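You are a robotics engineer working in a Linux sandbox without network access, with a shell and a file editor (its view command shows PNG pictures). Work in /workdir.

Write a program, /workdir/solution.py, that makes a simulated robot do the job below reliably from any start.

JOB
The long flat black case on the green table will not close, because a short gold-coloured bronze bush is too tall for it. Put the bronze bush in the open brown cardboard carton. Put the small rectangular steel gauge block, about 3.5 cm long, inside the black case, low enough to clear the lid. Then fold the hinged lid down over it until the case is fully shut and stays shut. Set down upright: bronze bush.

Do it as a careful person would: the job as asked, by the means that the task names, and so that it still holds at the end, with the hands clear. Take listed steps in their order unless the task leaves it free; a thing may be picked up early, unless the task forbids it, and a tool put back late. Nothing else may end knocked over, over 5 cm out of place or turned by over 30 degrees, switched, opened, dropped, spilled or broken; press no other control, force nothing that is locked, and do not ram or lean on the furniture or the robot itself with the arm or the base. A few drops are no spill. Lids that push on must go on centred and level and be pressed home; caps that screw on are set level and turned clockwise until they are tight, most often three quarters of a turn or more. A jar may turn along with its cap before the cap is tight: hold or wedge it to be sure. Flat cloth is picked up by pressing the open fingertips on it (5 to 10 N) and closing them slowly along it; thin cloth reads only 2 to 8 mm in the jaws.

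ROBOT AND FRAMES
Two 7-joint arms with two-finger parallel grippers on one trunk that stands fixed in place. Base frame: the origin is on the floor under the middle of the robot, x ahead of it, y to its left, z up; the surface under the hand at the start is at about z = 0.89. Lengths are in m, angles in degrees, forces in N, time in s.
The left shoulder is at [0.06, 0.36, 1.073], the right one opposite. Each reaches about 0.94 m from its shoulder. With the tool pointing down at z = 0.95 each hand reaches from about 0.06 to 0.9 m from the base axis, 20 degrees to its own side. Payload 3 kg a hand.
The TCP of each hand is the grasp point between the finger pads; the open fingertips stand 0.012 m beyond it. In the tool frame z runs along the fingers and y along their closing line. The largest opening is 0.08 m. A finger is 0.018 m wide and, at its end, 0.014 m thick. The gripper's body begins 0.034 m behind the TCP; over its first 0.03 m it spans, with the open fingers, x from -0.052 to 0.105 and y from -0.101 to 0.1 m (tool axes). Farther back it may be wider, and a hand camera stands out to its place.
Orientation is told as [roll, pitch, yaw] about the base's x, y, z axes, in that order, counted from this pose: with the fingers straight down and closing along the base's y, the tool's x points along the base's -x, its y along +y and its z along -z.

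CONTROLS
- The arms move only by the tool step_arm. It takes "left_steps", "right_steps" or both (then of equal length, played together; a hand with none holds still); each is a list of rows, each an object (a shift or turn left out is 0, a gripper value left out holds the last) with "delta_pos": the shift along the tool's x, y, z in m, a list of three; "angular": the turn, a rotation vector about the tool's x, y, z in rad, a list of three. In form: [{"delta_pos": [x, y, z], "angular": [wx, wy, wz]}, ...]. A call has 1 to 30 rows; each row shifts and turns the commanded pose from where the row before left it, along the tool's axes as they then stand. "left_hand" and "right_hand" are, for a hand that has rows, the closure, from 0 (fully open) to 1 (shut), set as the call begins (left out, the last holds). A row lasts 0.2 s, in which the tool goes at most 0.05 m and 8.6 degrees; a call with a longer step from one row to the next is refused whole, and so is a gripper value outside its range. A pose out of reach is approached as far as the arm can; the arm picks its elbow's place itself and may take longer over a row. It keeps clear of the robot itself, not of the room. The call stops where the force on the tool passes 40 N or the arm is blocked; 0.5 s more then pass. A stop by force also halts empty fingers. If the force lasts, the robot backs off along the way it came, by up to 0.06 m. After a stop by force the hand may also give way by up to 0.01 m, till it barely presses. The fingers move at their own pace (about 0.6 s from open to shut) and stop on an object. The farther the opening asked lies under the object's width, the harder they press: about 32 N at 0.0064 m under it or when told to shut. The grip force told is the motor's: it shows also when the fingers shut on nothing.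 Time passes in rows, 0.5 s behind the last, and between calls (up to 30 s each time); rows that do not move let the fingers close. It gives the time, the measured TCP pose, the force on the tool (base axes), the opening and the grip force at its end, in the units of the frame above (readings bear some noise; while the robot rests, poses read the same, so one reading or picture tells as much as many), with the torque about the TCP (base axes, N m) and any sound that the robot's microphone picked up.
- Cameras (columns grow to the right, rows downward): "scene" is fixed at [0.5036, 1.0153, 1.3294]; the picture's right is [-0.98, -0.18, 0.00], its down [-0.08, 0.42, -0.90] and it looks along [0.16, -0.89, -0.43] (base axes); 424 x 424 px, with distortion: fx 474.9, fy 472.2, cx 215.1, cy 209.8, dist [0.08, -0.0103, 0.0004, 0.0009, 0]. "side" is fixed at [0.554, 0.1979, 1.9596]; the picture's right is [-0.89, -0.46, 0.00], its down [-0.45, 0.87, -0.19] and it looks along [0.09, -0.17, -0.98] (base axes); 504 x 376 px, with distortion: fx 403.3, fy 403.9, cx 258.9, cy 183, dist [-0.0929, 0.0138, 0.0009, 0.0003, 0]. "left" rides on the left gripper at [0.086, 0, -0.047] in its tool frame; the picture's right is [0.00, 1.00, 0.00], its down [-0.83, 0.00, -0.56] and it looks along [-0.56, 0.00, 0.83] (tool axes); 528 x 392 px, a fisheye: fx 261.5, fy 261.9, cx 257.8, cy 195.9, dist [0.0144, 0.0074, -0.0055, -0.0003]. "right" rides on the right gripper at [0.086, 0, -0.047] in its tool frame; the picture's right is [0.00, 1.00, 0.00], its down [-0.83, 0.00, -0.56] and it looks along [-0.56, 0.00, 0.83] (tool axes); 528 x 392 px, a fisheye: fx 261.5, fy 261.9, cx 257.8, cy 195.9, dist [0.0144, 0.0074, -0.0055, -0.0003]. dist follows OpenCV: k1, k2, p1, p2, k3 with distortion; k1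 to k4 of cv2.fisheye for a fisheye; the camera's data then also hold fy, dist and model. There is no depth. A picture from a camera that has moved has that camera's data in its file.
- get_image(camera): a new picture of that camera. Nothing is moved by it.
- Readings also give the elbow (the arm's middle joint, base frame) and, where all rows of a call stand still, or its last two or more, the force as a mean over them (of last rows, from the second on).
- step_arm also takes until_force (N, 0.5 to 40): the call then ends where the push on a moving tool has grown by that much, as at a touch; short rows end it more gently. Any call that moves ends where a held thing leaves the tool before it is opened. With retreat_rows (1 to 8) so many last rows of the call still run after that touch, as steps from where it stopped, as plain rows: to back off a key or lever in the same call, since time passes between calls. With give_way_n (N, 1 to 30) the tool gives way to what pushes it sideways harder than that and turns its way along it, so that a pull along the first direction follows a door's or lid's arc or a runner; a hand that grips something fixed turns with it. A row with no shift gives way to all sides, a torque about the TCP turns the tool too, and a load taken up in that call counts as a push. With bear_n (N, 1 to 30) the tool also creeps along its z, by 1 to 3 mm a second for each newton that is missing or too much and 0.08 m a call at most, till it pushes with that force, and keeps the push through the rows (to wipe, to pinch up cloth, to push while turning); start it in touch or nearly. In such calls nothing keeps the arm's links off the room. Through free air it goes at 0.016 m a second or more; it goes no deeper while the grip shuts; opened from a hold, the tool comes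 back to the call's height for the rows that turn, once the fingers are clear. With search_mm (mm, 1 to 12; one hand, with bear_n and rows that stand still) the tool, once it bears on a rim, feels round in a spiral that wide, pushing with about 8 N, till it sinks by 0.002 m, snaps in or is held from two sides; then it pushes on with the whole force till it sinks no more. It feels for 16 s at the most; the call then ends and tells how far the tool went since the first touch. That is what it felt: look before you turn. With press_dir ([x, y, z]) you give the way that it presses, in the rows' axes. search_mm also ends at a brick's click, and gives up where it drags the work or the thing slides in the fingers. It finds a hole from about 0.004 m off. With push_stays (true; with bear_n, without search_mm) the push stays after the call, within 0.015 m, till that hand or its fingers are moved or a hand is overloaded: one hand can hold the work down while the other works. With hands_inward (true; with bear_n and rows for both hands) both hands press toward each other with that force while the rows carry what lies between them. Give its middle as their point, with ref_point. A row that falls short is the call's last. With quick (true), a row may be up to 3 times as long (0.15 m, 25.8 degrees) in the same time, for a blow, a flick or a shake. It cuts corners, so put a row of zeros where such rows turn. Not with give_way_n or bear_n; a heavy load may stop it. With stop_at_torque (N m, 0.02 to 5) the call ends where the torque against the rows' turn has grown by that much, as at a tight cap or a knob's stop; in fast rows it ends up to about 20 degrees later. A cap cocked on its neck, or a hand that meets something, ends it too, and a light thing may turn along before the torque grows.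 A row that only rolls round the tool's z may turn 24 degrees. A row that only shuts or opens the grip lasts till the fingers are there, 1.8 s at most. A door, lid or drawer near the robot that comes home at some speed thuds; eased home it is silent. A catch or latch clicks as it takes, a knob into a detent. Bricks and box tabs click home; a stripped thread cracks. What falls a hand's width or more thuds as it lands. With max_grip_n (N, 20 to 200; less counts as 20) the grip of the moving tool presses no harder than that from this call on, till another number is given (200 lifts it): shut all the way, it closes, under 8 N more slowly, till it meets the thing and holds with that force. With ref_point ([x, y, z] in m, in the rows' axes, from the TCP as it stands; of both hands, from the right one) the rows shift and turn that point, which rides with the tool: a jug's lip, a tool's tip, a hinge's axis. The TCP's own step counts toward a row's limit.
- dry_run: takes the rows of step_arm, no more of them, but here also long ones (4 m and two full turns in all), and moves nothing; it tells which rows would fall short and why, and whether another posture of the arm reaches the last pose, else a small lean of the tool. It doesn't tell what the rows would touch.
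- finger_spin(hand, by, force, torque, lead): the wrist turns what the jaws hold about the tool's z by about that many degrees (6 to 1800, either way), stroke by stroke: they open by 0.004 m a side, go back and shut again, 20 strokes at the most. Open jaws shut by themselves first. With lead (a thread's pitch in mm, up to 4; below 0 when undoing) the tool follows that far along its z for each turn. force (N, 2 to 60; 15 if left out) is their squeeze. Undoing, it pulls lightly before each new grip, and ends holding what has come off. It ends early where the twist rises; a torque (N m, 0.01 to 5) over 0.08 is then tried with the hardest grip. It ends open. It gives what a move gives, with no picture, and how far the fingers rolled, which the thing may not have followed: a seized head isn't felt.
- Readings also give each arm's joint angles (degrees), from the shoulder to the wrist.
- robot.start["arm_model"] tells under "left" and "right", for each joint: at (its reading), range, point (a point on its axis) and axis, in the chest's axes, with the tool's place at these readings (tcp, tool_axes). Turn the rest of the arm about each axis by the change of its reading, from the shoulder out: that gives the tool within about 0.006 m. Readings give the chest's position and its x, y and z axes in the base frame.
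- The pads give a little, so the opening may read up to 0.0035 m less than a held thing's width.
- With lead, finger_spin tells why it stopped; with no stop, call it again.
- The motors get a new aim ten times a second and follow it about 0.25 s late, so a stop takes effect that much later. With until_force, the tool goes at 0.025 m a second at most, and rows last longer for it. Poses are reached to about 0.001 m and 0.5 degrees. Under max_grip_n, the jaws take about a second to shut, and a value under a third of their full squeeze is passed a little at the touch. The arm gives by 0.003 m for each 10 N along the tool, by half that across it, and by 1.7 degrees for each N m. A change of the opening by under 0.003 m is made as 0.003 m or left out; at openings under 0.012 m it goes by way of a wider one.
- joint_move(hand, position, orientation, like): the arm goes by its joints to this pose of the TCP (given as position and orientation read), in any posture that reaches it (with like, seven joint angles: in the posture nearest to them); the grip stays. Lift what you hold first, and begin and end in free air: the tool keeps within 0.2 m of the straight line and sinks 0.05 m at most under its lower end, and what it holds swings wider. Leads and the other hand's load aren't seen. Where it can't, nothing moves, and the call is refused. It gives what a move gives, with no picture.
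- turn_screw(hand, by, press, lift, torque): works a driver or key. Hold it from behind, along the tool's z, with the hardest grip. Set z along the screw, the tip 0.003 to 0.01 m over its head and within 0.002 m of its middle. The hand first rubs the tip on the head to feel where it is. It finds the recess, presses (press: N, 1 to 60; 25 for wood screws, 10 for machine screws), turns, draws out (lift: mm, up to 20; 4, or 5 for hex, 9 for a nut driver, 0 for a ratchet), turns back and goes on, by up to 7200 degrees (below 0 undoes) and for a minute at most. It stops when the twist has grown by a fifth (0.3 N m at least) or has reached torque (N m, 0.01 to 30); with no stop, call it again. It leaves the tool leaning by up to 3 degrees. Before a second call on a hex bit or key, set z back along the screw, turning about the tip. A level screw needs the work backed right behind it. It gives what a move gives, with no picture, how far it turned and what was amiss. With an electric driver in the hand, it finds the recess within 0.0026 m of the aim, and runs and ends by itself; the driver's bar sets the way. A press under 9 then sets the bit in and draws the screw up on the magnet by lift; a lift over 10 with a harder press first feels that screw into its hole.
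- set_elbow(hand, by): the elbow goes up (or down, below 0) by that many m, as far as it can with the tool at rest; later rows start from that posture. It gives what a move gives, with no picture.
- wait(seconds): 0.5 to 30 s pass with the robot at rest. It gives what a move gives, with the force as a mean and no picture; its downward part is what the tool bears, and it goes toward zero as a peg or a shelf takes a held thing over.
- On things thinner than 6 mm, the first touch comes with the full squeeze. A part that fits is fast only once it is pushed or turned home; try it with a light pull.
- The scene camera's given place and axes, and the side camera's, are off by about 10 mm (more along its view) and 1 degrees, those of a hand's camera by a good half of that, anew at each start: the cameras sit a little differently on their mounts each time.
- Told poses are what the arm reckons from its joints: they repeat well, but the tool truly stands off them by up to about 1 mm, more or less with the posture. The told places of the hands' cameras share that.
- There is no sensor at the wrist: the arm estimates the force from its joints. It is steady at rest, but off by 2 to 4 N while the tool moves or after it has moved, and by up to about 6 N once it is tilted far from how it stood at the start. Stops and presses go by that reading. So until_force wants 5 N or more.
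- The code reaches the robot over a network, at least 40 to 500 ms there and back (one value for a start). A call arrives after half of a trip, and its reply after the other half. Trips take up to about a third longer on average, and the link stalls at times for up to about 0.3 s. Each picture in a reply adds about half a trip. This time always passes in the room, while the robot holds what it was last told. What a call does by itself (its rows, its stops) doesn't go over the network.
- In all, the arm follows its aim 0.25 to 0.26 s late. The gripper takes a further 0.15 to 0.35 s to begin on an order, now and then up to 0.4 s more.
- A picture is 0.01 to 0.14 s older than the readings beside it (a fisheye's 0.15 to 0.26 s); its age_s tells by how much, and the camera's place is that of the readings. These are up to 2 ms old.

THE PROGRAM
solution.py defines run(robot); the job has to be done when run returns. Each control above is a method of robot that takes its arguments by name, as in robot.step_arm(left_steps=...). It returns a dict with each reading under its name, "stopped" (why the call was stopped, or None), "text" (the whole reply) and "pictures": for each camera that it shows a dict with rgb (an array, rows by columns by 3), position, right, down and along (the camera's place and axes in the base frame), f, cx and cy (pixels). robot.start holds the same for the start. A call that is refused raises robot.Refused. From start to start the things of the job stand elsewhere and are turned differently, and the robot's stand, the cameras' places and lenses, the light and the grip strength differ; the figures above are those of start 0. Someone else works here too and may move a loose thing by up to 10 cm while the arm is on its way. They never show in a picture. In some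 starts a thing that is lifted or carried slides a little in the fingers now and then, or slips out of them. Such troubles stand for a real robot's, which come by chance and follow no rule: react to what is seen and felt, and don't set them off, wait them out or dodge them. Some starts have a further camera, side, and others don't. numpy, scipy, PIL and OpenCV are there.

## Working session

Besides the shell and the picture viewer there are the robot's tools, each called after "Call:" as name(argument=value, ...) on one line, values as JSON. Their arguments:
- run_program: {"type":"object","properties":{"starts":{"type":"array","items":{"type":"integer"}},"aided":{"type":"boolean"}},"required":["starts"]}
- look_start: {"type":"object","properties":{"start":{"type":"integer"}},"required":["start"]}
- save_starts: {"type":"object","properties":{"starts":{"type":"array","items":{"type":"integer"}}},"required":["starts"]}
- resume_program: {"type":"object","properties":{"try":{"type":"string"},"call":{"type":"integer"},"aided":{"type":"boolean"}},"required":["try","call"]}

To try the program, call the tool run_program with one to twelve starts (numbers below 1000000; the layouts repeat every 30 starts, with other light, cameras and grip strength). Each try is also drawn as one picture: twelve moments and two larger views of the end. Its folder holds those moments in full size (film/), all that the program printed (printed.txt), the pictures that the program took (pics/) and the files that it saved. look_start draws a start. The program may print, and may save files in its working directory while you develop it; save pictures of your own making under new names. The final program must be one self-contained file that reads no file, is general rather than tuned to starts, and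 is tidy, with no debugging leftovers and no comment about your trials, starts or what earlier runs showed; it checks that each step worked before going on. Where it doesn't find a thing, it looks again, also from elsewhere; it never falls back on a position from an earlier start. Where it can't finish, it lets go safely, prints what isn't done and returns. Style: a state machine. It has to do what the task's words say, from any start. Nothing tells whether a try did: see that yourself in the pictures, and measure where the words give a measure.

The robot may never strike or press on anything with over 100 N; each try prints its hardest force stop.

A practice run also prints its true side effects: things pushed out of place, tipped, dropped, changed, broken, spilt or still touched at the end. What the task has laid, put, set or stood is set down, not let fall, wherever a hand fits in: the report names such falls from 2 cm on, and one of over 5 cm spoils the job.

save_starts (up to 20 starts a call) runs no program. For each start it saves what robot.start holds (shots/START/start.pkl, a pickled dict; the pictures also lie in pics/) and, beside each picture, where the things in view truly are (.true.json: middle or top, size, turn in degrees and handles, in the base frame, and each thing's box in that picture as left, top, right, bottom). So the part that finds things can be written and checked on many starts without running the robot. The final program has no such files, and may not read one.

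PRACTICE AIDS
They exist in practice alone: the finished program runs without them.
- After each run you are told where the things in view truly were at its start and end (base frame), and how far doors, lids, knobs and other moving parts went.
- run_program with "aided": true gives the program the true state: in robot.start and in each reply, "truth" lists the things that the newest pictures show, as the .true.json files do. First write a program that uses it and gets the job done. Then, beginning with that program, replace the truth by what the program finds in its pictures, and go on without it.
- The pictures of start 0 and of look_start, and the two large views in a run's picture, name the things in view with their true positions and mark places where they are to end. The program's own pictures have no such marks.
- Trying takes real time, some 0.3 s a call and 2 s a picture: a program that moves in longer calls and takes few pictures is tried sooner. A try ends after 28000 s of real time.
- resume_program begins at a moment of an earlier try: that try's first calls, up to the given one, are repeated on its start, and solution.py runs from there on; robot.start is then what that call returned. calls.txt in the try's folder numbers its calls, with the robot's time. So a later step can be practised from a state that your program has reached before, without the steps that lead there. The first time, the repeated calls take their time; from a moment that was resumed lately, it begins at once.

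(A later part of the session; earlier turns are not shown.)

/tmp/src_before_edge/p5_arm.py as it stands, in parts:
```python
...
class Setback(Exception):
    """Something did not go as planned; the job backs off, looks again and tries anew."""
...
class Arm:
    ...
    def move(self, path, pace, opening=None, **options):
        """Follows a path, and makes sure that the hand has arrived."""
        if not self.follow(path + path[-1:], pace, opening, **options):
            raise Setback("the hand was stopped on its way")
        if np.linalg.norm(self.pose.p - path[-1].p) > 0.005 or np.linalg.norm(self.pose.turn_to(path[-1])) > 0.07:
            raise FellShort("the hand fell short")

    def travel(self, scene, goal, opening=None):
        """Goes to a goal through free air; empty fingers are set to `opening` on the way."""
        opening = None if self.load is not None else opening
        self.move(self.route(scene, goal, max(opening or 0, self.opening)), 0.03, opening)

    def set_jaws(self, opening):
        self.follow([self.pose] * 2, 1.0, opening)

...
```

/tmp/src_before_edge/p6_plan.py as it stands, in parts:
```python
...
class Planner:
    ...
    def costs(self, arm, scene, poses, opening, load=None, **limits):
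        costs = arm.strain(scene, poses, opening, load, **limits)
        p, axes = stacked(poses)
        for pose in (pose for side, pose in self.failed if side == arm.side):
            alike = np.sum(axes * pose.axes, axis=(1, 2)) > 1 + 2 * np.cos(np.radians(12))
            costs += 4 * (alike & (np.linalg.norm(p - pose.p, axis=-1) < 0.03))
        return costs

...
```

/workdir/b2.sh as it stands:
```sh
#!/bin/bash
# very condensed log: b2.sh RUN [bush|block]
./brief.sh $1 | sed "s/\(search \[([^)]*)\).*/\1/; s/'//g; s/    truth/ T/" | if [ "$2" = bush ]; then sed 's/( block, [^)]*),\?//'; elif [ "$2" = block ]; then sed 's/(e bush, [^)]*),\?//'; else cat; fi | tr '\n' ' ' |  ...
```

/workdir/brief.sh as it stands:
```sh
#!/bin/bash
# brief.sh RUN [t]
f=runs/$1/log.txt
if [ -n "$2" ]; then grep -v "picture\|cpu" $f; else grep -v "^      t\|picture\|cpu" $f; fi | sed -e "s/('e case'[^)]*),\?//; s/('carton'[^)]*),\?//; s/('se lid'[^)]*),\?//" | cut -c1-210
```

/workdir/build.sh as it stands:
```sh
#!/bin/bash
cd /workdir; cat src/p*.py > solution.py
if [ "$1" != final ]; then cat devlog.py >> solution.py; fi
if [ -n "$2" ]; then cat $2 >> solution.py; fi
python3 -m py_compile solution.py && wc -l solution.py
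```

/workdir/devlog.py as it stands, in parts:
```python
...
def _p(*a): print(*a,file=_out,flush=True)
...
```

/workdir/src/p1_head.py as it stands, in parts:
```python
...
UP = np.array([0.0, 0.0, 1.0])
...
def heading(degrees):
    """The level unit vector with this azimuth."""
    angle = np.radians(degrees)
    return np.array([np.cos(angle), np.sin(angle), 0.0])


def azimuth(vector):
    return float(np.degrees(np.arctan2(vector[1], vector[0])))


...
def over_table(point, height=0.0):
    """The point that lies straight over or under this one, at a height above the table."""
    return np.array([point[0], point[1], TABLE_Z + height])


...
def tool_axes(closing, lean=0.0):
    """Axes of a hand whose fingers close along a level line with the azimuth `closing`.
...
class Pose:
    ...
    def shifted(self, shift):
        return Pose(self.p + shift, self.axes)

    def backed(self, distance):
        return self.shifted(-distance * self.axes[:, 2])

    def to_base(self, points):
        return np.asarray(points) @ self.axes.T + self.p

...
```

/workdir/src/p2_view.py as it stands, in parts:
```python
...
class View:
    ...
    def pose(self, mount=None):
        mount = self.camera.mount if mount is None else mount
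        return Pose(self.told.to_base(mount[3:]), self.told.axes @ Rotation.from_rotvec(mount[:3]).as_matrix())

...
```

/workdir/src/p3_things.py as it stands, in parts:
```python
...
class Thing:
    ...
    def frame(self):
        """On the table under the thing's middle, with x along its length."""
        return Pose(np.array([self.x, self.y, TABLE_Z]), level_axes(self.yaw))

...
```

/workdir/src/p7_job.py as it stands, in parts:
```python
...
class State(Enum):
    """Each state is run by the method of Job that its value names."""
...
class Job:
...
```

Call:
run_program(starts=[48,108], aided=true)

```text
start 48: the program ran to its end; ended at 489 s after 170 calls; force stops 0; side effects: none; picture: runs/025_start48/film.png
truly, at the start (base frame, m): bronze bush middle [0.659, -0.065, 0.906], turned 90.0 degrees; parts carton top [0.691, 0.157, 0.893], turned -176.0 degrees; gauge block middle [0.899, 0.025, 0.897], turned -140.0 degrees; gauge case top [0.659, -0.065, 0.894], turned 93.0 degrees; gauge case lid middle [0.664, -0.134, 0.955], turned to 105.0 degrees (shut 0.0, open 105.0); open parts carton middle [0.691, 0.157, 0.92], turned -176.0 degrees; job list sheet middle [0.559, -0.325, 0.893], its own corners [[0.441, -0.45, 0.893], [0.65, -0.47, 0.893], [0.677, -0.201, 0.893], [0.468, -0.181, 0.893]], 100% lying open; red clipboard middle [0.559, -0.313, 0.896], turned 84.0 degrees; red clipboard clip middle [0.573, -0.182, 0.901], turned to -0.0 degrees (shut 0.0, open 28.0); marker pen middle [0.79, 0.169, 0.902], turned -153.0 degrees; black gauge case middle [0.659, -0.065, 0.899], turned 93.0 degrees
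truly, at the end (base frame, m): bronze bush middle [0.684, 0.179, 0.905], turned 136.0 degrees; parts carton top [0.708, 0.155, 0.893], turned -177.0 degrees; gauge block middle [0.656, -0.066, 0.898], turned -76.0 degrees; gauge case top [0.659, -0.066, 0.894], turned 93.0 degrees; gauge case lid middle [0.66, -0.066, 0.914], turned to -0.0 degrees (shut 0.0, open 105.0); job list sheet middle [0.559, -0.325, 0.893], its own corners [[0.441, -0.45, 0.893], [0.65, -0.47, 0.893], [0.677, -0.201, 0.893], [0.468, -0.181, 0.893]], 100% lying open; red clipboard middle [0.559, -0.313, 0.896], turned 84.0 degrees
truly, parts that move: gauge case lid turns from 0 (shut) to 105 (open) degrees: 105 at the start, -0 to 105 on the way, -0 at the end; red clipboard clip turns from 0 (shut) to 28 (open) degrees: -0 at the start, -0 to -0 on the way, -0 at the end
grasp: the part has slipped out of the fingers
carry: the part has slipped out of the fingers
The job is done.
t 489.2 pictures 58 surveys 3

start 108: the program ran to its end; ended at 398 s after 110 calls; force stops 0; side effects: none; picture: runs/025_start108/film.png
truly, at the start (base frame, m): bronze bush middle [0.659, -0.065, 0.906], turned 90.0 degrees; parts carton top [0.691, 0.157, 0.893], turned -176.0 degrees; gauge block middle [0.899, 0.025, 0.897], turned -140.0 degrees; gauge case top [0.659, -0.065, 0.894], turned 93.0 degrees; gauge case lid middle [0.664, -0.134, 0.955], turned to 105.0 degrees (shut 0.0, open 105.0); red clipboard middle [0.559, -0.313, 0.896], turned 84.0 degrees; job list sheet middle [0.559, -0.325, 0.893], its own corners [[0.441, -0.45, 0.893], [0.65, -0.47, 0.893], [0.677, -0.201, 0.893], [0.468, -0.181, 0.893]], 100% lying open; red clipboard clip middle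 [0.573, -0.182, 0.901], turned to -0.0 degrees (shut 0.0, open 28.0); black gauge case middle [0.659, -0.065, 0.899], turned 93.0 degrees; packing list sheet middle [0.86, -0.342, 0.89], its own corners [[0.943, -0.185, 0.89], [0.73, -0.223, 0.891], [0.778, -0.498, 0.89], [0.991, -0.46, 0.89]], 100% lying open; open parts carton middle [0.691, 0.157, 0.92], turned -176.0 degrees; stores slip middle [0.859, -0.098, 0.89], its own corners [[0.912, -0.146, 0.89], [0.896, -0.037, 0.89], [0.807, -0.05, 0.89], [0.823, -0.159, 0.89]], 100% lying open; marker pen middle [0.79, 0.169, 0.902], turned -153.0 degrees
truly, at the end (base frame, m): bronze bush middle [0.683, 0.176, 0.905], turned 113.0 degrees; parts carton top [0.707, 0.158, 0.893], turned -176.0 degrees; gauge block middle [0.66, -0.076, 0.901], turned 171.0 degrees; gauge case top [0.659, -0.066, 0.894], turned 93.0 degrees; gauge case lid middle [0.661, -0.065, 0.914], turned to -0.0 degrees (shut 0.0, open 105.0); job list sheet middle [0.559, -0.325, 0.893], its own corners [[0.441, -0.45, 0.893], [0.65, -0.47, 0.893], [0.677, -0.201, 0.893], [0.468, -0.181, 0.893]], 100% lying open; red clipboard middle [0.559, -0.313, 0.896], turned 84.0 degrees
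truly, parts that move: gauge case lid turns from 0 (shut) to 105 (open) degrees: 105 at the start, -0 to 105 on the way, -0 at the end; red clipboard clip turns from 0 (shut) to 28 (open) degrees: -0 at the start, -0 to -0 on the way, -0 at the end
The job is done.
t 398.2 pictures 38 surveys 3
```

```bash
cd /workdir && cat exp5.py; ./b2.sh 025_start48 block | sed -n '8,14p'
```

```text
_carry0=Job.carry;_done=[]
def _carry(self):
    if _done: return _carry0(self)
    _done.append(1);rng=np.random.default_rng(int(abs(self.robot.start['right_position'][0])*1e5+abs(self.robot.start['left_position'][1])*1e4))
    arm,S=self.arm,self.scene;mode=int(rng.integers(4))
    if mode==0: p=S.case.frame.to_base((rng.uniform(-.05,.05),0.037,0.075))
    elif mode==1: p=S.case.frame.to_base((rng.uniform(-.05,.05),0.057,0.075))
    else:
        c=S.carton;loc=c.frame.to_local(S.case.frame.p);q=np.clip(loc[:2],(-.12,-.085),(.12,.085))
        q[1]=np.sign(q[1])*(0.085-0.012 if mode==2 else 0.085+0.007);p=c.frame.to_base((*q,0.11))
    _p('DROP mode',mode,p);print('mode',mode)
    arm.travel(S,Pose(p,arm.pose.axes));arm.load=None;arm.set_jaws(0.04);arm.set_jaws(0.0)
    raise Setback('test drop')
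Job.carry=_carry
_fin=Job.finish_step
def _f(self):
    _fin(self);return State.END
Job.finish_step=_f
GRASP grip left [0.6818 0.379 0.9068] closing 3 lean -45->25 open 0.047 skew 0 cost 0.42 direct True confirm Bush[0.6814, 0.3805, 92.9057, 0.89, 0.0, -1.0] 0.87 CARRY SET_DOWN 
INSPECT [(Bush[0.6686, 0.1807, 17.5, 0.893, 1.0, 0.0], 0.93) T [ ( block, [0.899, 0.025, 0.897], -140.0, 0), ] TELL_ENDS SEARCH [(Block[0.8982, 0.0263, 130.0, 0.89, 0.014], 0.7) 
INSPECT [(Block[0.9002, 0.0253, 130.0, 0.89, 0.014], 0.76) T [ ( block, [0.899, 0.025, 0.897], -140.0, 0), ] PLAN TURN_CARTON 
SURVEY [(Block[0.8982, 0.027, 130.0, 0.89, 0.014], 0.62)  T [ ( block, [0.899, 0.025, 0.897], -140.0, 0), ] SEARCH [(Block[0.8982, 0.027, 130.0, 0.89, 0.014], 0.62) 
INSPECT [(Block[0.8995, 0.026, 130.0, 0.89, 0.014], 0.86) T [ ( block, [0.899, 0.025, 0.897], -140.0, 0), ] PLAN 
GRASP grip left [0.8944 0.0321 0.907 ] closing -100 lean -40->-40 open 0.062 skew 40 cost 3.77 direct True confirm Block[0.9002, 0.026, 130.0, 0.89, 0.014] 0.82 CARRY !! (the part has slipped out of the fingers) RECOVER 
INSPECT [(Block[0.7537, -0.0385, 115.0, 0.894, 0.009], 0.93) T [ ( block, [0.753, -0.04, 0.898], -77.0, 90), ] 
```

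```bash
cd /workdir && cat > exp7.py <<'E'

_carry0=Job.carry;_done=[]
def _carry(self):
    if _done or self.step==0: return _carry0(self)
    _done.append(1);rng=np.random.default_rng(int(abs(self.robot.start['right_position'][0])*1e5+abs(self.robot.start['left_position'][1])*1e4))
    arm,S=self.arm,self.scene
    L={(0.859,0.21):0,(0.864,0.148):0,(0.835,0.081):1,(0.71,-0.018):2,(0.714,0.044):3,(0.822,0.111):4,(0.76,0.067):5,(0.708,0.027):6}
    mode=L[min(L,key=lambda k:np.hypot(k[0]-self.part.x,k[1]-self.part.y))];axes=arm.pose.axes
    if mode==0:
        p=over_table(self.part.frame.p-0.05*heading(0),0.03);axes=tool_axes(azimuth(axes[:,1]),-58)
        best=min(((self.planner.costs(arm,S,[Pose(p,tool_axes(c,-58)).shifted(.03*UP)],0.03)[0],c) for c in range(0,360,15)));axes=tool_axes(best[1],-58)
    if mode==1: p=S.case.frame.to_base((0.2,-0.22,0.04))
    if mode==2: p=S.case.frame.to_base((-0.1,-0.27,0.05))
    if mode==3: p=S.case.frame.to_base((-0.11,-0.16,0.05))
    if mode==4: p=S.case.frame.to_base((0.05,0.048,0.05))
    if mode==5: p=S.carton.frame.to_base((0.0,0.05,0.1))
    if mode==6: p=S.case.frame.to_base((0.19,-0.02,0.04))
    if mode in(1,2,3,6):
        best=min(((self.planner.costs(arm,S,[Pose(p,tool_axes(c,l))],0.03)[0]+abs(l)/50,c,l) for c in range(0,360,15) for l in (0,20,-20,-40)));axes=tool_axes(*best[1:])
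    _p('DROP mode',mode,p);print('mode',mode)
    arm.travel(S,Pose(p,axes));arm.load=None;arm.set_jaws(0.04);arm.move([arm.pose.backed(0.05)],0.012);arm.set_jaws(0.0)
    raise Setback('test drop')
Job.carry=_carry
def _f(self): return State.END
Job.shut_lid=_f
E
./build.sh dev exp7.py
```

```text
2031 solution.py
```

Call:
run_program(starts=[96,69,70,112,104,80,89,54], aided=true)

```text
start 96: the program ran to its end; ended at 216 s after 69 calls; force stops 0; side effects: none; picture: runs/026_start96/film.png
truly, at the start (base frame, m): bronze bush middle [0.659, -0.015, 0.906], turned 90.0 degrees; parts carton top [0.551, 0.272, 0.893], turned 85.0 degrees; gauge block middle [0.859, 0.21, 0.897], turned -91.0 degrees; gauge case top [0.659, -0.015, 0.894], turned 93.0 degrees; gauge case lid middle [0.664, -0.084, 0.955], turned to 105.0 degrees (shut 0.0, open 105.0); red clipboard clip middle [0.573, -0.132, 0.901], turned to -0.0 degrees (shut 0.0, open 28.0); open parts carton middle [0.551, 0.272, 0.92], turned 85.0 degrees; red clipboard middle [0.559, -0.263, 0.896], turned 84.0 degrees; job list sheet middle [0.559, -0.275, 0.893], its own corners [[0.441, -0.4, 0.893], [0.65, -0.42, 0.893], [0.677, -0.151, 0.893], [0.468, -0.131, 0.893]], 100% lying open; marker pen middle [0.548, 0.172, 0.902], turned 108.0 degrees; black gauge case middle [0.659, -0.015, 0.899], turned 93.0 degrees; packing list sheet middle [0.86, -0.292, 0.89], its own corners [[0.943, -0.135, 0.89], [0.73, -0.173, 0.891], [0.778, -0.448, 0.89], [0.991, -0.41, 0.89]], 100% lying open; stores slip middle [0.859, -0.048, 0.89], its own corners [[0.912, -0.096, 0.89], [0.896, 0.013, 0.89], [0.807, 0.0, 0.89], [0.823, -0.109, 0.89]], 100% lying open
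truly, at the end (base frame, m): bronze bush middle [0.571, 0.317, 0.905], turned -6.0 degrees; parts carton top [0.551, 0.272, 0.893], turned 85.0 degrees; gauge block middle [0.696, -0.016, 0.898], turned -83.0 degrees; gauge case top [0.659, -0.015, 0.894], turned 93.0 degrees; gauge case lid middle [0.664, -0.084, 0.955], turned to 105.0 degrees (shut 0.0, open 105.0)
truly, parts that move: gauge case lid turns from 0 (shut) to 105 (open) degrees: 105 at the start, 105 to 105 on the way, 105 at the end; red clipboard clip turns from 0 (shut) to 28 (open) degrees: -0 at the start, -0 to -0 on the way, -0 at the end
mode 0
carry: test drop
Not done: the case is not shut.
t 215.6 pictures 23 surveys 1

start 69: the program ran to its end; ended at 315 s after 110 calls; force stops 0; side effects: none; picture: runs/026_start69/film.png
truly, at the start (base frame, m): bronze bush middle [0.659, -0.065, 0.906], turned 90.0 degrees; parts carton top [0.635, 0.398, 0.893], turned -161.0 degrees; gauge block middle [0.864, 0.148, 0.897], turned -90.0 degrees; gauge case top [0.659, -0.065, 0.894], turned 93.0 degrees; gauge case lid middle [0.664, -0.134, 0.955], turned to 105.0 degrees (shut 0.0, open 105.0); red clipboard clip middle [0.573, -0.182, 0.901], turned to -0.0 degrees (shut 0.0, open 28.0); red clipboard middle [0.559, -0.313, 0.896], turned 84.0 degrees; black gauge case middle [0.659, -0.065, 0.899], turned 93.0 degrees; job list sheet middle [0.559, -0.325, 0.893], its own corners [[0.441, -0.45, 0.893], [0.65, -0.47, 0.893], [0.677, -0.201, 0.893], [0.468, -0.181, 0.893]], 100% lying open; open parts carton middle [0.635, 0.398, 0.92], turned -161.0 degrees; stores slip middle [0.859, -0.098, 0.89], its own corners [[0.912, -0.146, 0.89], [0.896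, -0.037, 0.89], [0.807, -0.05, 0.89], [0.823, -0.159, 0.89]], 100% lying open; packing list sheet middle [0.86, -0.342, 0.89], its own corners [[0.943, -0.185, 0.89], [0.73, -0.223, 0.891], [0.778, -0.498, 0.89], [0.991, -0.46, 0.89]], 100% lying open; marker pen middle [0.728, 0.435, 0.902], turned -138.0 degrees
truly, at the end (base frame, m): bronze bush middle [0.608, 0.391, 0.905], turned 75.0 degrees; parts carton top [0.635, 0.398, 0.893], turned -161.0 degrees; gauge block middle [0.656, -0.068, 0.898], turned 93.0 degrees; gauge case top [0.659, -0.065, 0.894], turned 93.0 degrees; gauge case lid middle [0.664, -0.134, 0.955], turned to 105.0 degrees (shut 0.0, open 105.0); open parts carton middle [0.635, 0.398, 0.92], turned -161.0 degrees; job list sheet middle [0.559, -0.325, 0.893], its own corners [[0.441, -0.45, 0.893], [0.65, -0.47, 0.893], [0.677, -0.201, 0.893], [0.468, -0.181, 0.893]], 100% lying open; red clipboard middle [0.559, -0.313, 0.896], turned 84.0 degrees
truly, parts that move: gauge case lid turns from 0 (shut) to 105 (open) degrees: 105 at the start, 105 to 105 on the way, 105 at the end; red clipboard clip turns from 0 (shut) to 28 (open) degrees: -0 at the start, -0 to -0 on the way, -0 at the end
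grasp: the part has slipped out of the fingers
grasp: the part has slipped out of the fingers
mode 0
carry: test drop
grasp: the part has slipped out of the fingers
Not done: the case is not shut.
t 315.0 pictures 36 surveys 1

start 70: the program ran to its end; ended at 180 s after 58 calls; force stops 0; side effects: none; picture: runs/026_start70/film.png
truly, at the start (base frame, m): bronze bush middle [0.659, -0.065, 0.906], turned 90.0 degrees; parts carton top [0.638, 0.397, 0.893], turned -105.0 degrees; gauge block middle [0.835, 0.081, 0.897], turned -98.0 degrees; gauge case top [0.659, -0.065, 0.894], turned 93.0 degrees; gauge case lid middle [0.664, -0.134, 0.955], turned to 105.0 degrees (shut 0.0, open 105.0); red clipboard clip middle [0.573, -0.182, 0.901], turned to -0.0 degrees (shut 0.0, open 28.0); red clipboard middle [0.559, -0.312, 0.896], turned 84.0 degrees; job list sheet middle [0.559, -0.325, 0.893], its own corners [[0.441, -0.449, 0.893], [0.65, -0.47, 0.893], [0.677, -0.201, 0.893], [0.468, -0.181, 0.893]], 100% lying open; black gauge case middle [0.659, -0.065, 0.899], turned 93.0 degrees; packing list sheet middle [0.861, -0.341, 0.89], its own corners [[0.943, -0.185, 0.89], [0.73, -0.223, 0.891], [0.778, -0.497, 0.89], [0.991, -0.46, 0.89]], 100% lying open; stores slip middle [0.859, -0.098, 0.89], its own corners [[0.912, -0.146, 0.89], [0.896, -0.037, 0.89], [0.807, -0.049, 0.89], [0.823, -0.158, 0.89]], 100% lying open; open parts carton middle [0.638, 0.397, 0.92], turned -105.0 degrees
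truly, at the end (base frame, m): bronze bush middle [0.623, 0.352, 0.905], turned 110.0 degrees; parts carton top [0.638, 0.397, 0.893], turned -105.0 degrees; gauge block middle [0.657, -0.065, 0.901], turned -177.0 degrees; gauge case top [0.659, -0.065, 0.894], turned 93.0 degrees; gauge case lid middle [0.664, -0.134, 0.955], turned to 105.0 degrees (shut 0.0, open 105.0); job list sheet middle [0.559, -0.325, 0.893], its own corners [[0.441, -0.449, 0.893], [0.65, -0.47, 0.893], [0.677, -0.201, 0.893], [0.468, -0.181, 0.893]], 100% lying open; open parts carton middle [0.638, 0.397, 0.92], turned -105.0 degrees; marker pen middle [0.659, 0.495, 0.902], turned -82.0 degrees; red clipboard middle [0.559, -0.312, 0.896], turned 84.0 degrees
truly, parts that move: gauge case lid turns from 0 (shut) to 105 (open) degrees: 105 at the start, 105 to 105 on the way, 105 at the end; red clipboard clip turns from 0 (shut) to 28 (open) degrees: -0 at the start, -0 to -0 on the way, -0 at the end
mode 1
carry: the hand fell short
Not done: the case is not shut.
t 180.2 pictures 20 surveys 1

start 112: the program ran to its end; ended at 701 s after 257 calls; force stops 0; side effects: none; picture: runs/026_start112/film.png
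truly, at the start (base frame, m): bronze bush middle [0.659, -0.115, 0.906], turned 90.0 degrees; parts carton top [0.763, 0.36, 0.893], turned 85.0 degrees; gauge block middle [0.71, -0.018, 0.897], turned 80.0 degrees; gauge case top [0.659, -0.115, 0.894], turned 93.0 degrees; gauge case lid middle [0.664, -0.184, 0.955], turned to 105.0 degrees (shut 0.0, open 105.0); red clipboard clip middle [0.573, -0.232, 0.901], turned to -0.0 degrees (shut 0.0, open 28.0); red clipboard middle [0.559, -0.363, 0.896], turned 84.0 degrees; job list sheet middle [0.559, -0.375, 0.893], its own corners [[0.441, -0.5, 0.893], [0.65, -0.52, 0.893], [0.677, -0.251, 0.893], [0.468, -0.231, 0.893]], 100% lying open; marker pen middle [0.759, 0.26, 0.902], turned 108.0 degrees; black gauge case middle [0.659, -0.115, 0.899], turned 93.0 degrees; open parts carton middle [0.763, 0.36, 0.92], turned 85.0 degrees
truly, at the end (base frame, m): bronze bush middle [0.751, 0.415, 0.905], turned 176.0 degrees; parts carton top [0.763, 0.36, 0.893], turned 85.0 degrees; gauge block middle [0.656, -0.104, 0.901], turned 26.0 degrees; gauge case top [0.659, -0.115, 0.894], turned 93.0 degrees; gauge case lid middle [0.664, -0.184, 0.955], turned to 105.0 degrees (shut 0.0, open 105.0); job list sheet middle [0.559, -0.376, 0.893], its own corners [[0.442, -0.5, 0.893], [0.651, -0.521, 0.893], [0.677, -0.252, 0.893], [0.468, -0.231, 0.893]], 100% lying open; red clipboard middle [0.559, -0.363, 0.896], turned 84.0 degrees
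truly, parts that move: gauge case lid turns from 0 (shut) to 105 (open) degrees: 105 at the start, 105 to 105 on the way, 105 at the end; red clipboard clip turns from 0 (shut) to 28 (open) degrees: -0 at the start, -0 to -0 on the way, -0 at the end
grasp: the part has slipped out of the fingers
mode 2
carry: test drop
Not done: the case is not shut.
t 700.9 pictures 106 surveys 3

start 104: the program ran to its end; ended at 290 s after 95 calls; force stops 0; side effects: none; picture: runs/026_start104/film.png
truly, at the start (base frame, m): bronze bush middle [0.659, -0.065, 0.906], turned 90.0 degrees; parts carton top [0.565, 0.281, 0.893], turned -74.0 degrees; gauge block middle [0.714, 0.044, 0.897], turned -129.0 degrees; gauge case top [0.659, -0.065, 0.894], turned 93.0 degrees; gauge case lid middle [0.664, -0.134, 0.955], turned to 105.0 degrees (shut 0.0, open 105.0); red clipboard clip middle [0.573, -0.182, 0.901], turned to -0.0 degrees (shut 0.0, open 28.0); red clipboard middle [0.559, -0.312, 0.896], turned 84.0 degrees; job list sheet middle [0.559, -0.325, 0.893], its own corners [[0.441, -0.449, 0.893], [0.65, -0.47, 0.893], [0.677, -0.201, 0.893], [0.468, -0.181, 0.893]], 100% lying open; open parts carton middle [0.565, 0.281, 0.92], turned -74.0 degrees; black gauge case middle [0.659, -0.065, 0.899], turned 93.0 degrees; marker pen middle [0.533, 0.376, 0.902], turned -51.0 degrees
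truly, at the end (base frame, m): bronze bush middle [0.594, 0.239, 0.905], turned 18.0 degrees; parts carton top [0.565, 0.281, 0.893], turned -74.0 degrees; gauge block middle [0.656, -0.069, 0.901], turned -177.0 degrees; gauge case top [0.659, -0.065, 0.894], turned 93.0 degrees; gauge case lid middle [0.664, -0.134, 0.955], turned to 105.0 degrees (shut 0.0, open 105.0); marker pen middle [0.533, 0.376, 0.902], turned -51.0 degrees; job list sheet middle [0.559, -0.325, 0.893], its own corners [[0.441, -0.449, 0.893], [0.65, -0.47, 0.893], [0.677, -0.201, 0.893], [0.468, -0.181, 0.893]], 100% lying open; red clipboard middle [0.559, -0.312, 0.896], turned 84.0 degrees
truly, parts that move: gauge case lid turns from 0 (shut) to 105 (open) degrees: 105 at the start, 105 to 105 on the way, 105 at the end; red clipboard clip turns from 0 (shut) to 28 (open) degrees: -0 at the start, -0 to -0 on the way, -0 at the end
mode 3
carry: the part has slipped out of the fingers
grasp: the jaws have not got the gauge block
Not done: the case is not shut.
t 289.9 pictures 34 surveys 2

start 80: the program ran to its end; ended at 2406 s after 837 calls; force stops 0; side effects: bronze bush tipped; bronze bush on the floor; picture: runs/026_start80/film.png
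truly, at the start (base frame, m): bronze bush middle [0.659, -0.065, 0.906], turned 90.0 degrees; parts carton top [0.6, 0.42, 0.893], turned -49.0 degrees; gauge block middle [0.822, 0.111, 0.897], turned 39.0 degrees; gauge case top [0.659, -0.065, 0.894], turned 93.0 degrees; gauge case lid middle [0.664, -0.134, 0.955], turned to 105.0 degrees (shut 0.0, open 105.0); red clipboard clip middle [0.573, -0.182, 0.901], turned to -0.0 degrees (shut 0.0, open 28.0); red clipboard middle [0.559, -0.313, 0.896], turned 84.0 degrees; job list sheet middle [0.559, -0.325, 0.893], its own corners [[0.441, -0.45, 0.893], [0.65, -0.47, 0.893], [0.677, -0.201, 0.893], [0.468, -0.181, 0.893]], 100% lying open; black gauge case middle [0.659, -0.065, 0.899], turned 93.0 degrees; open parts carton middle [0.6, 0.42, 0.92], turned -49.0 degrees; marker pen middle [0.531, 0.492, 0.902], turned -26.0 degrees; stores slip middle [0.859, -0.098, 0.89], its own corners [[0.912, -0.146, 0.89], [0.896, -0.037, 0.89], [0.807, -0.05, 0.89], [0.823, -0.159, 0.89]], 100% lying open
truly, at the end (base frame, m): bronze bush middle [-0.763, 1.007, 0.012], turned -41.0 degrees; parts carton top [0.602, 0.42, 0.893], turned -49.0 degrees; gauge block middle [0.822, 0.111, 0.897], turned 39.0 degrees; gauge case top [0.659, -0.065, 0.894], turned 93.0 degrees; gauge case lid middle [0.664, -0.134, 0.955], turned to 105.0 degrees (shut 0.0, open 105.0); marker pen middle [0.532, 0.492, 0.902], turned -26.0 degrees; open parts carton middle [0.602, 0.42, 0.92], turned -49.0 degrees; job list sheet middle [0.559, -0.325, 0.893], its own corners [[0.441, -0.45, 0.893], [0.65, -0.47, 0.893], [0.677, -0.201, 0.893], [0.468, -0.181, 0.893]], 100% lying open; red clipboard middle [0.559, -0.313, 0.896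], turned 84.0 degrees
truly, parts that move: gauge case lid turns from 0 (shut) to 105 (open) degrees: 105 at the start, 105 to 105 on the way, 105 at the end; red clipboard clip turns from 0 (shut) to 28 (open) degrees: -0 at the start, -0 to -0 on the way, -0 at the end
grasp: the part has slipped out of the fingers
set_down: the part has met something above its resting place
set_down: the hand was stopped on its way
set_down: the part has met something above its resting place
set_down: the part has met something above its resting place
set_down: the part has met something above its resting place
set_down: the part has met something above its resting place
set_down: the part has met something above its resting place
set_down: the part has met something above its resting place
set_down: the part has met something above its resting place
set_down: the part has met something above its resting place
set_down: the part has met something above its resting place
set_down: the part has met something above its resting place
set_down: the part has met something above its resting place
set_down: the part has met something above its resting place
set_down: the part has met something above its resting place
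set_down: the part has met something above its resting place
set_down: the part has met something above its resting place
set_down: the part has met something above its resting place
carry: the part has slipped out of the fingers
set_down: the part has slipped out of the fingers
carry: the part has slipped out of the fingers
inspect: the hand fell short
Not done: the bronze bush is not standing in the carton; the gauge block is not in the case; the case is not shut.
t 2405.5 pictures 295 surveys 12

start 89: the program ran to its end; ended at 2591 s after 759 calls; force stops 0; side effects: none; picture: runs/026_start89/film.png
truly, at the start (base frame, m): bronze bush middle [0.659, -0.065, 0.906], turned 90.0 degrees; parts carton top [0.56, 0.383, 0.893], turned 90.0 degrees; gauge block middle [0.76, 0.067, 0.897], turned 3.0 degrees; gauge case top [0.659, -0.065, 0.894], turned 93.0 degrees; gauge case lid middle [0.664, -0.134, 0.955], turned to 105.0 degrees (shut 0.0, open 105.0); red clipboard middle [0.559, -0.313, 0.896], turned 84.0 degrees; job list sheet middle [0.559, -0.325, 0.893], its own corners [[0.441, -0.45, 0.893], [0.65, -0.47, 0.893], [0.677, -0.201, 0.893], [0.468, -0.181, 0.893]], 100% lying open; red clipboard clip middle [0.573, -0.182, 0.901], turned to -0.0 degrees (shut 0.0, open 28.0); marker pen middle [0.565, 0.283, 0.902], turned 113.0 degrees; black gauge case middle [0.659, -0.065, 0.899], turned 93.0 degrees; packing list sheet middle [0.86, -0.342, 0.89], its own corners [[0.943, -0.185, 0.89], [0.73, -0.223, 0.891], [0.778, -0.498, 0.89], [0.991, -0.46, 0.89]], 100% lying open; open parts carton middle [0.56, 0.383, 0.92], turned 90.0 degrees; stores slip middle [0.859, -0.098, 0.89], its own corners [[0.912, -0.146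, 0.89], [0.896, -0.037, 0.89], [0.807, -0.05, 0.89], [0.823, -0.159, 0.89]], 100% lying open; lid middle [1.051, -0.121, 1.09], turned 90.0 degrees
truly, at the end (base frame, m): bronze bush middle [0.54, 0.404, 0.905], turned 169.0 degrees; parts carton top [0.56, 0.383, 0.893], turned 90.0 degrees; gauge block middle [0.704, -0.026, 0.91], turned 3.0 degrees; gauge case top [0.659, -0.065, 0.894], turned 93.0 degrees; gauge case lid middle [0.664, -0.134, 0.955], turned to 105.0 degrees (shut 0.0, open 105.0); open parts carton middle [0.56, 0.383, 0.92], turned 90.0 degrees; job list sheet middle [0.559, -0.325, 0.893], its own corners [[0.441, -0.45, 0.893], [0.65, -0.47, 0.893], [0.677, -0.201, 0.893], [0.468, -0.181, 0.893]], 100% lying open; red clipboard middle [0.559, -0.313, 0.896], turned 84.0 degrees
truly, parts that move: gauge case lid turns from 0 (shut) to 105 (open) degrees: 105 at the start, 105 to 105 on the way, 105 at the end; red clipboard clip turns from 0 (shut) to 28 (open) degrees: -0 at the start, -0 to -0 on the way, -0 at the end
grasp: the jaws have not got the gauge block
mode 4
carry: test drop
Not done: the gauge block is not in the case; the case is not shut.
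t 2590.9 pictures 318 surveys 12

start 54: the program ran to its end; ended at 230 s after 73 calls; force stops 0; side effects: none; picture: runs/026_start54/film.png
truly, at the start (base frame, m): bronze bush middle [0.709, -0.065, 0.906], turned 90.0 degrees; parts carton top [0.636, 0.251, 0.893], turned 93.0 degrees; gauge block middle [0.708, 0.027, 0.897], turned 8.0 degrees; gauge case top [0.709, -0.065, 0.894], turned 93.0 degrees; gauge case lid middle [0.714, -0.134, 0.955], turned to 105.0 degrees (shut 0.0, open 105.0); open parts carton middle [0.636, 0.251, 0.92], turned 93.0 degrees; marker pen middle [0.647, 0.152, 0.902], turned 116.0 degrees; job list sheet middle [0.609, -0.325, 0.893], its own corners [[0.491, -0.45, 0.893], [0.7, -0.47, 0.893], [0.727, -0.201, 0.893], [0.518, -0.181, 0.893]], 100% lying open; red clipboard middle [0.609, -0.313, 0.896], turned 84.0 degrees; red clipboard clip middle [0.623, -0.182, 0.901], turned to -0.0 degrees (shut 0.0, open 28.0); black gauge case middle [0.709, -0.065, 0.899], turned 93.0 degrees
truly, at the end (base frame, m): bronze bush middle [0.615, 0.271, 0.905], turned -149.0 degrees; parts carton top [0.635, 0.254, 0.893], turned 93.0 degrees; gauge block middle [0.712, -0.068, 0.901], turned 114.0 degrees; gauge case top [0.709, -0.065, 0.894], turned 93.0 degrees; gauge case lid middle [0.714, -0.134, 0.955], turned to 105.0 degrees (shut 0.0, open 105.0)
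truly, parts that move: gauge case lid turns from 0 (shut) to 105 (open) degrees: 105 at the start, 105 to 105 on the way, 105 at the end; red clipboard clip turns from 0 (shut) to 28 (open) degrees: -0 at the start, -0 to -0 on the way, -0 at the end
mode 6
carry: the part has slipped out of the fingers
Not done: the case is not shut.
t 230.4 pictures 25 surveys 1
```

```bash
cd /workdir && ./brief.sh 026_start80 t | sed -n '/^GRASP/,$p' | grep -v truth | head -62 | cut -c1-200
```

```text
GRASP step 0
    grip left [ 0.6594 -0.0661  0.9138] closing 0 lean 14->14 open 0.047 skew 0 cost 0.22 direct True
      t69.8 l 26 [0.6593, -0.0523, 0.9824] [0.0, -13.6, -89.7] F [1.5, 0.2, 0.1] w 0.047 j7 -57.4 el1.29  
    confirm Bush[0.6601, -0.0673, 80.389, 0.894, 1.0, 1.0] 0.94
      t73.7 l 6 [0.6596, -0.0672, 0.9139] [-0.1, -14.2, -90.1] F [0.7, 0.4, -0.9] w 0.047 j7 -57.5 el1.26  
      t75.1 l 2 [0.6596, -0.0672, 0.914] [0.0, -14.2, -90.1] F [0.8, 0.4, -0.7] w 0.0231 j7 -57.5 el1.26  
      t77.1 l 9 [0.6594, -0.0557, 0.9686] [-0.1, -14.1, -90.1] F [0.8, 0.4, -0.9] w 0.0 j7 -57.9 el1.29 stopped in row 7 (left hand): the held thing left the tool; the comman 
    !! Setback('the part has slipped out of the fingers')
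RECOVER step 0
      t78.1 l 2 [0.6593, -0.0526, 0.9797] [-0.1, -14.2, -90.1] F [0.0, -0.2, -1.5] w 0.0 j7 -58.1 el1.29  
INSPECT step 0
      t81.9 l 11 [0.6589, -0.078, 1.0124] [0.0, -0.1, -89.9] F [0.3, 0.8, -1.0] w 0.08 j7 -48.8 el1.26  
      t88.0 l 25 [0.7013, -0.0324, 1.0211] [0.3, -0.2, 29.7] F [0.7, 0.7, 0.2] w 0.08 j7 60.2 el1.25  
    search [('Bush[0.6605, -0.0577, 11.25, 0.894, 1.0, 0.0]', 0.88)]
TELL_ENDS step 0
      t91.7 l 12 [0.7059, -0.0042, 0.941] [-0.2, -11.9, 50.2] F [1.2, 0.4, -1.4] w 0.08 j7 84.3 el1.25  
      t95.1 l 12 [0.7086, -0.0004, 0.9511] [-0.1, 15.0, 50.0] F [0.9, 0.6, -0.5] w 0.08 j7 69.7 el1.24  
      t102.2 l 30 [0.41, 0.4745, 1.2304] [-0.7, 1.0, 0.3] F [0.9, -1.7, -0.8] w 0.08 j7 -7.6 el1.38  
      t104.0 l 6 [0.3866, 0.5113, 1.252] [0.0, 0.2, 0.3] F [0.4, -1.1, -1.2] w 0.08 j7 -11.6 el1.37  
      t110.6 r 30 [0.6182, -0.0074, 1.0005] [0.1, -12.1, 129.9] F [-0.5, -1.3, 1.1] w 0.08 j7 -102.1 el1.33  
      t112.4 r 6 [0.6177, -0.0072, 0.9496] [0.0, -12.2, 129.8] F [-0.4, -1.4, 0.6] w 0.08 j7 -102.5 el1.31  
PLAN step 0
      t122.7 r 30 [0.4045, -0.4739, 1.2321] [0.7, 0.1, 12.7] F [-0.7, -0.6, -0.1] w 0.08 j7 -31.5 el1.38  
      t124.5 r 6 [0.387, -0.5124, 1.2511] [0.0, -0.2, 0.3] F [-0.7, 0.0, 0.3] w 0.08 j7 -24.5 el1.38  
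GRASP step 0
    grip left [ 0.6605 -0.0577  0.9138] closing 0 lean 14->14 open 0.047 skew 0 cost 0.22 direct True
      t131.5 l 30 [0.6298, 0.0118, 1.0086] [-1.4, -12.3, -84.8] F [0.0, 0.6, -0.4] w 0.047 j7 -66.4 el1.34  
      t133.5 l 7 [0.6573, -0.0456, 0.981] [0.1, -14.0, -90.1] F [0.2, 0.5, -1.4] w 0.047 j7 -69.1 el1.30  
    confirm Bush[0.6605, -0.0592, 164.4417, 0.894, 1.0, 1.0] 0.94
      t137.3 l 6 [0.6604, -0.0576, 0.914] [0.1, -14.0, -90.1] F [0.3, 0.5, 0.1] w 0.047 j7 -70.0 el1.27  
      t139.2 l 2 [0.6608, -0.0573, 0.9139] [0.0, -14.0, -90.1] F [0.1, 0.3, -0.1] w 0.0231 j7 -70.0 el1.27  
      t141.7 l 9 [0.6614, -0.0443, 0.982] [0.0, -14.0, -90.0] F [0.1, 0.4, -2.5] w 0.0227 j7 -68.7 el1.30  
CARRY step 0
      t147.8 l 27 [0.6555, 0.4046, 0.982] [-0.2, -14.0, -136.0] F [-0.6, 0.7, -0.8] w 0.0227 j7 -150.2 el1.34  
SET_DOWN step 0
      t151.0 l 5 [0.6456, 0.3961, 0.9279] [-0.2, -14.0, -136.0] F [0.3, -0.4, -0.4] w 0.0227 j7 -151.1 el1.33  
      t152.4 l 15 [0.6456, 0.3965, 0.9279] [-0.2, -14.0, -136.0] F [0.3, -0.3, -0.2] w 0.0227 j7 -151.0 el1.33 stopped in row 4 (left hand): the force on the tool changed by as much 
      t153.7 l 15 [0.6457, 0.3965, 0.9279] [-0.2, -14.0, -136.0] F [0.4, -0.4, -0.1] w 0.0227 j7 -151.0 el1.33 stopped in row 3 (left hand): the force on the tool changed by as much 
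      t155.1 l 15 [0.6457, 0.3965, 0.9279] [0.3, -14.1, -136.1] F [0.3, -0.8, 0.1] w 0.0227 j7 -151.5 el1.33 stopped in row 4 (left hand): the force on the tool changed by as much 
    !! Setback('the part has met something above its resting place')
RECOVER step 0
      t156.9 l 6 [0.6541, 0.4053, 0.9787] [0.3, -14.1, -136.1] F [-0.2, 1.4, -1.5] w 0.0227 j7 -150.4 el1.34  
CARRY step 0
      t159.6 l 10 [0.6572, 0.4026, 0.981] [-0.1, -14.0, -147.7] F [-0.2, 0.4, -1.7] w 0.0227 j7 -159.3 el1.34  
SET_DOWN step 0
      t163.0 l 5 [0.6459, 0.3957, 0.9283] [-0.1, -14.0, -148.2] F [-0.5, 1.0, 0.4] w 0.0225 j7 -160.2 el1.33 stopped in row 5 (left hand): the force on the tool changed by as much 
    !! Setback('the hand was stopped on its way')
RECOVER step 0
      t164.8 l 6 [0.6568, 0.402, 0.9783] [-0.1, -14.0, -148.2] F [-0.8, 0.4, -2.4] w 0.0225 j7 -159.5 el1.34  
CARRY step 0
      t167.9 l 12 [0.6526, 0.4073, 0.981] [-0.1, -14.2, -124.2] F [-0.5, 0.6, -1.8] w 0.0225 j7 -140.2 el1.35  
SET_DOWN step 0
      t171.1 l 5 [0.6454, 0.3957, 0.9284] [0.1, -13.8, -123.8] F [0.8, 1.7, -1.7] w 0.0225 j7 -140.6 el1.34  
      t172.5 l 15 [0.6454, 0.3957, 0.9284] [0.1, -13.8, -123.8] F [0.5, 1.6, -1.7] w 0.0225 j7 -140.6 el1.34 stopped in row 4 (left hand): the force on the tool changed by as much 
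      t173.8 l 15 [0.6454, 0.3956, 0.9284] [0.1, -13.8, -123.8] F [0.6, 1.6, -1.1] w 0.0225 j7 -140.6 el1.34 stopped in row 3 (left hand): the force on the tool changed by as much 
      t175.1 l 15 [0.6454, 0.3956, 0.9284] [0.1, -13.8, -123.8] F [0.7, 1.6, -1.2] w 0.0225 j7 -140.5 el1.34 stopped in row 3 (left hand): the force on the tool changed by as much 
    !! Setback('the part has met something above its resting place')
RECOVER step 0
      t176.9 l 6 [0.6523, 0.4059, 0.9783] [0.1, -13.8, -123.8] F [-0.8, 1.0, -1.5] w 0.0225 j7 -139.5 el1.35  
CARRY step 0
      t179.8 l 11 [0.6228, 0.4431, 0.9807] [0.1, -14.2, -136.2] F [0.3, 0.0, -1.8] w 0.0225 j7 -153.4 el1.36  
SET_DOWN step 0
```

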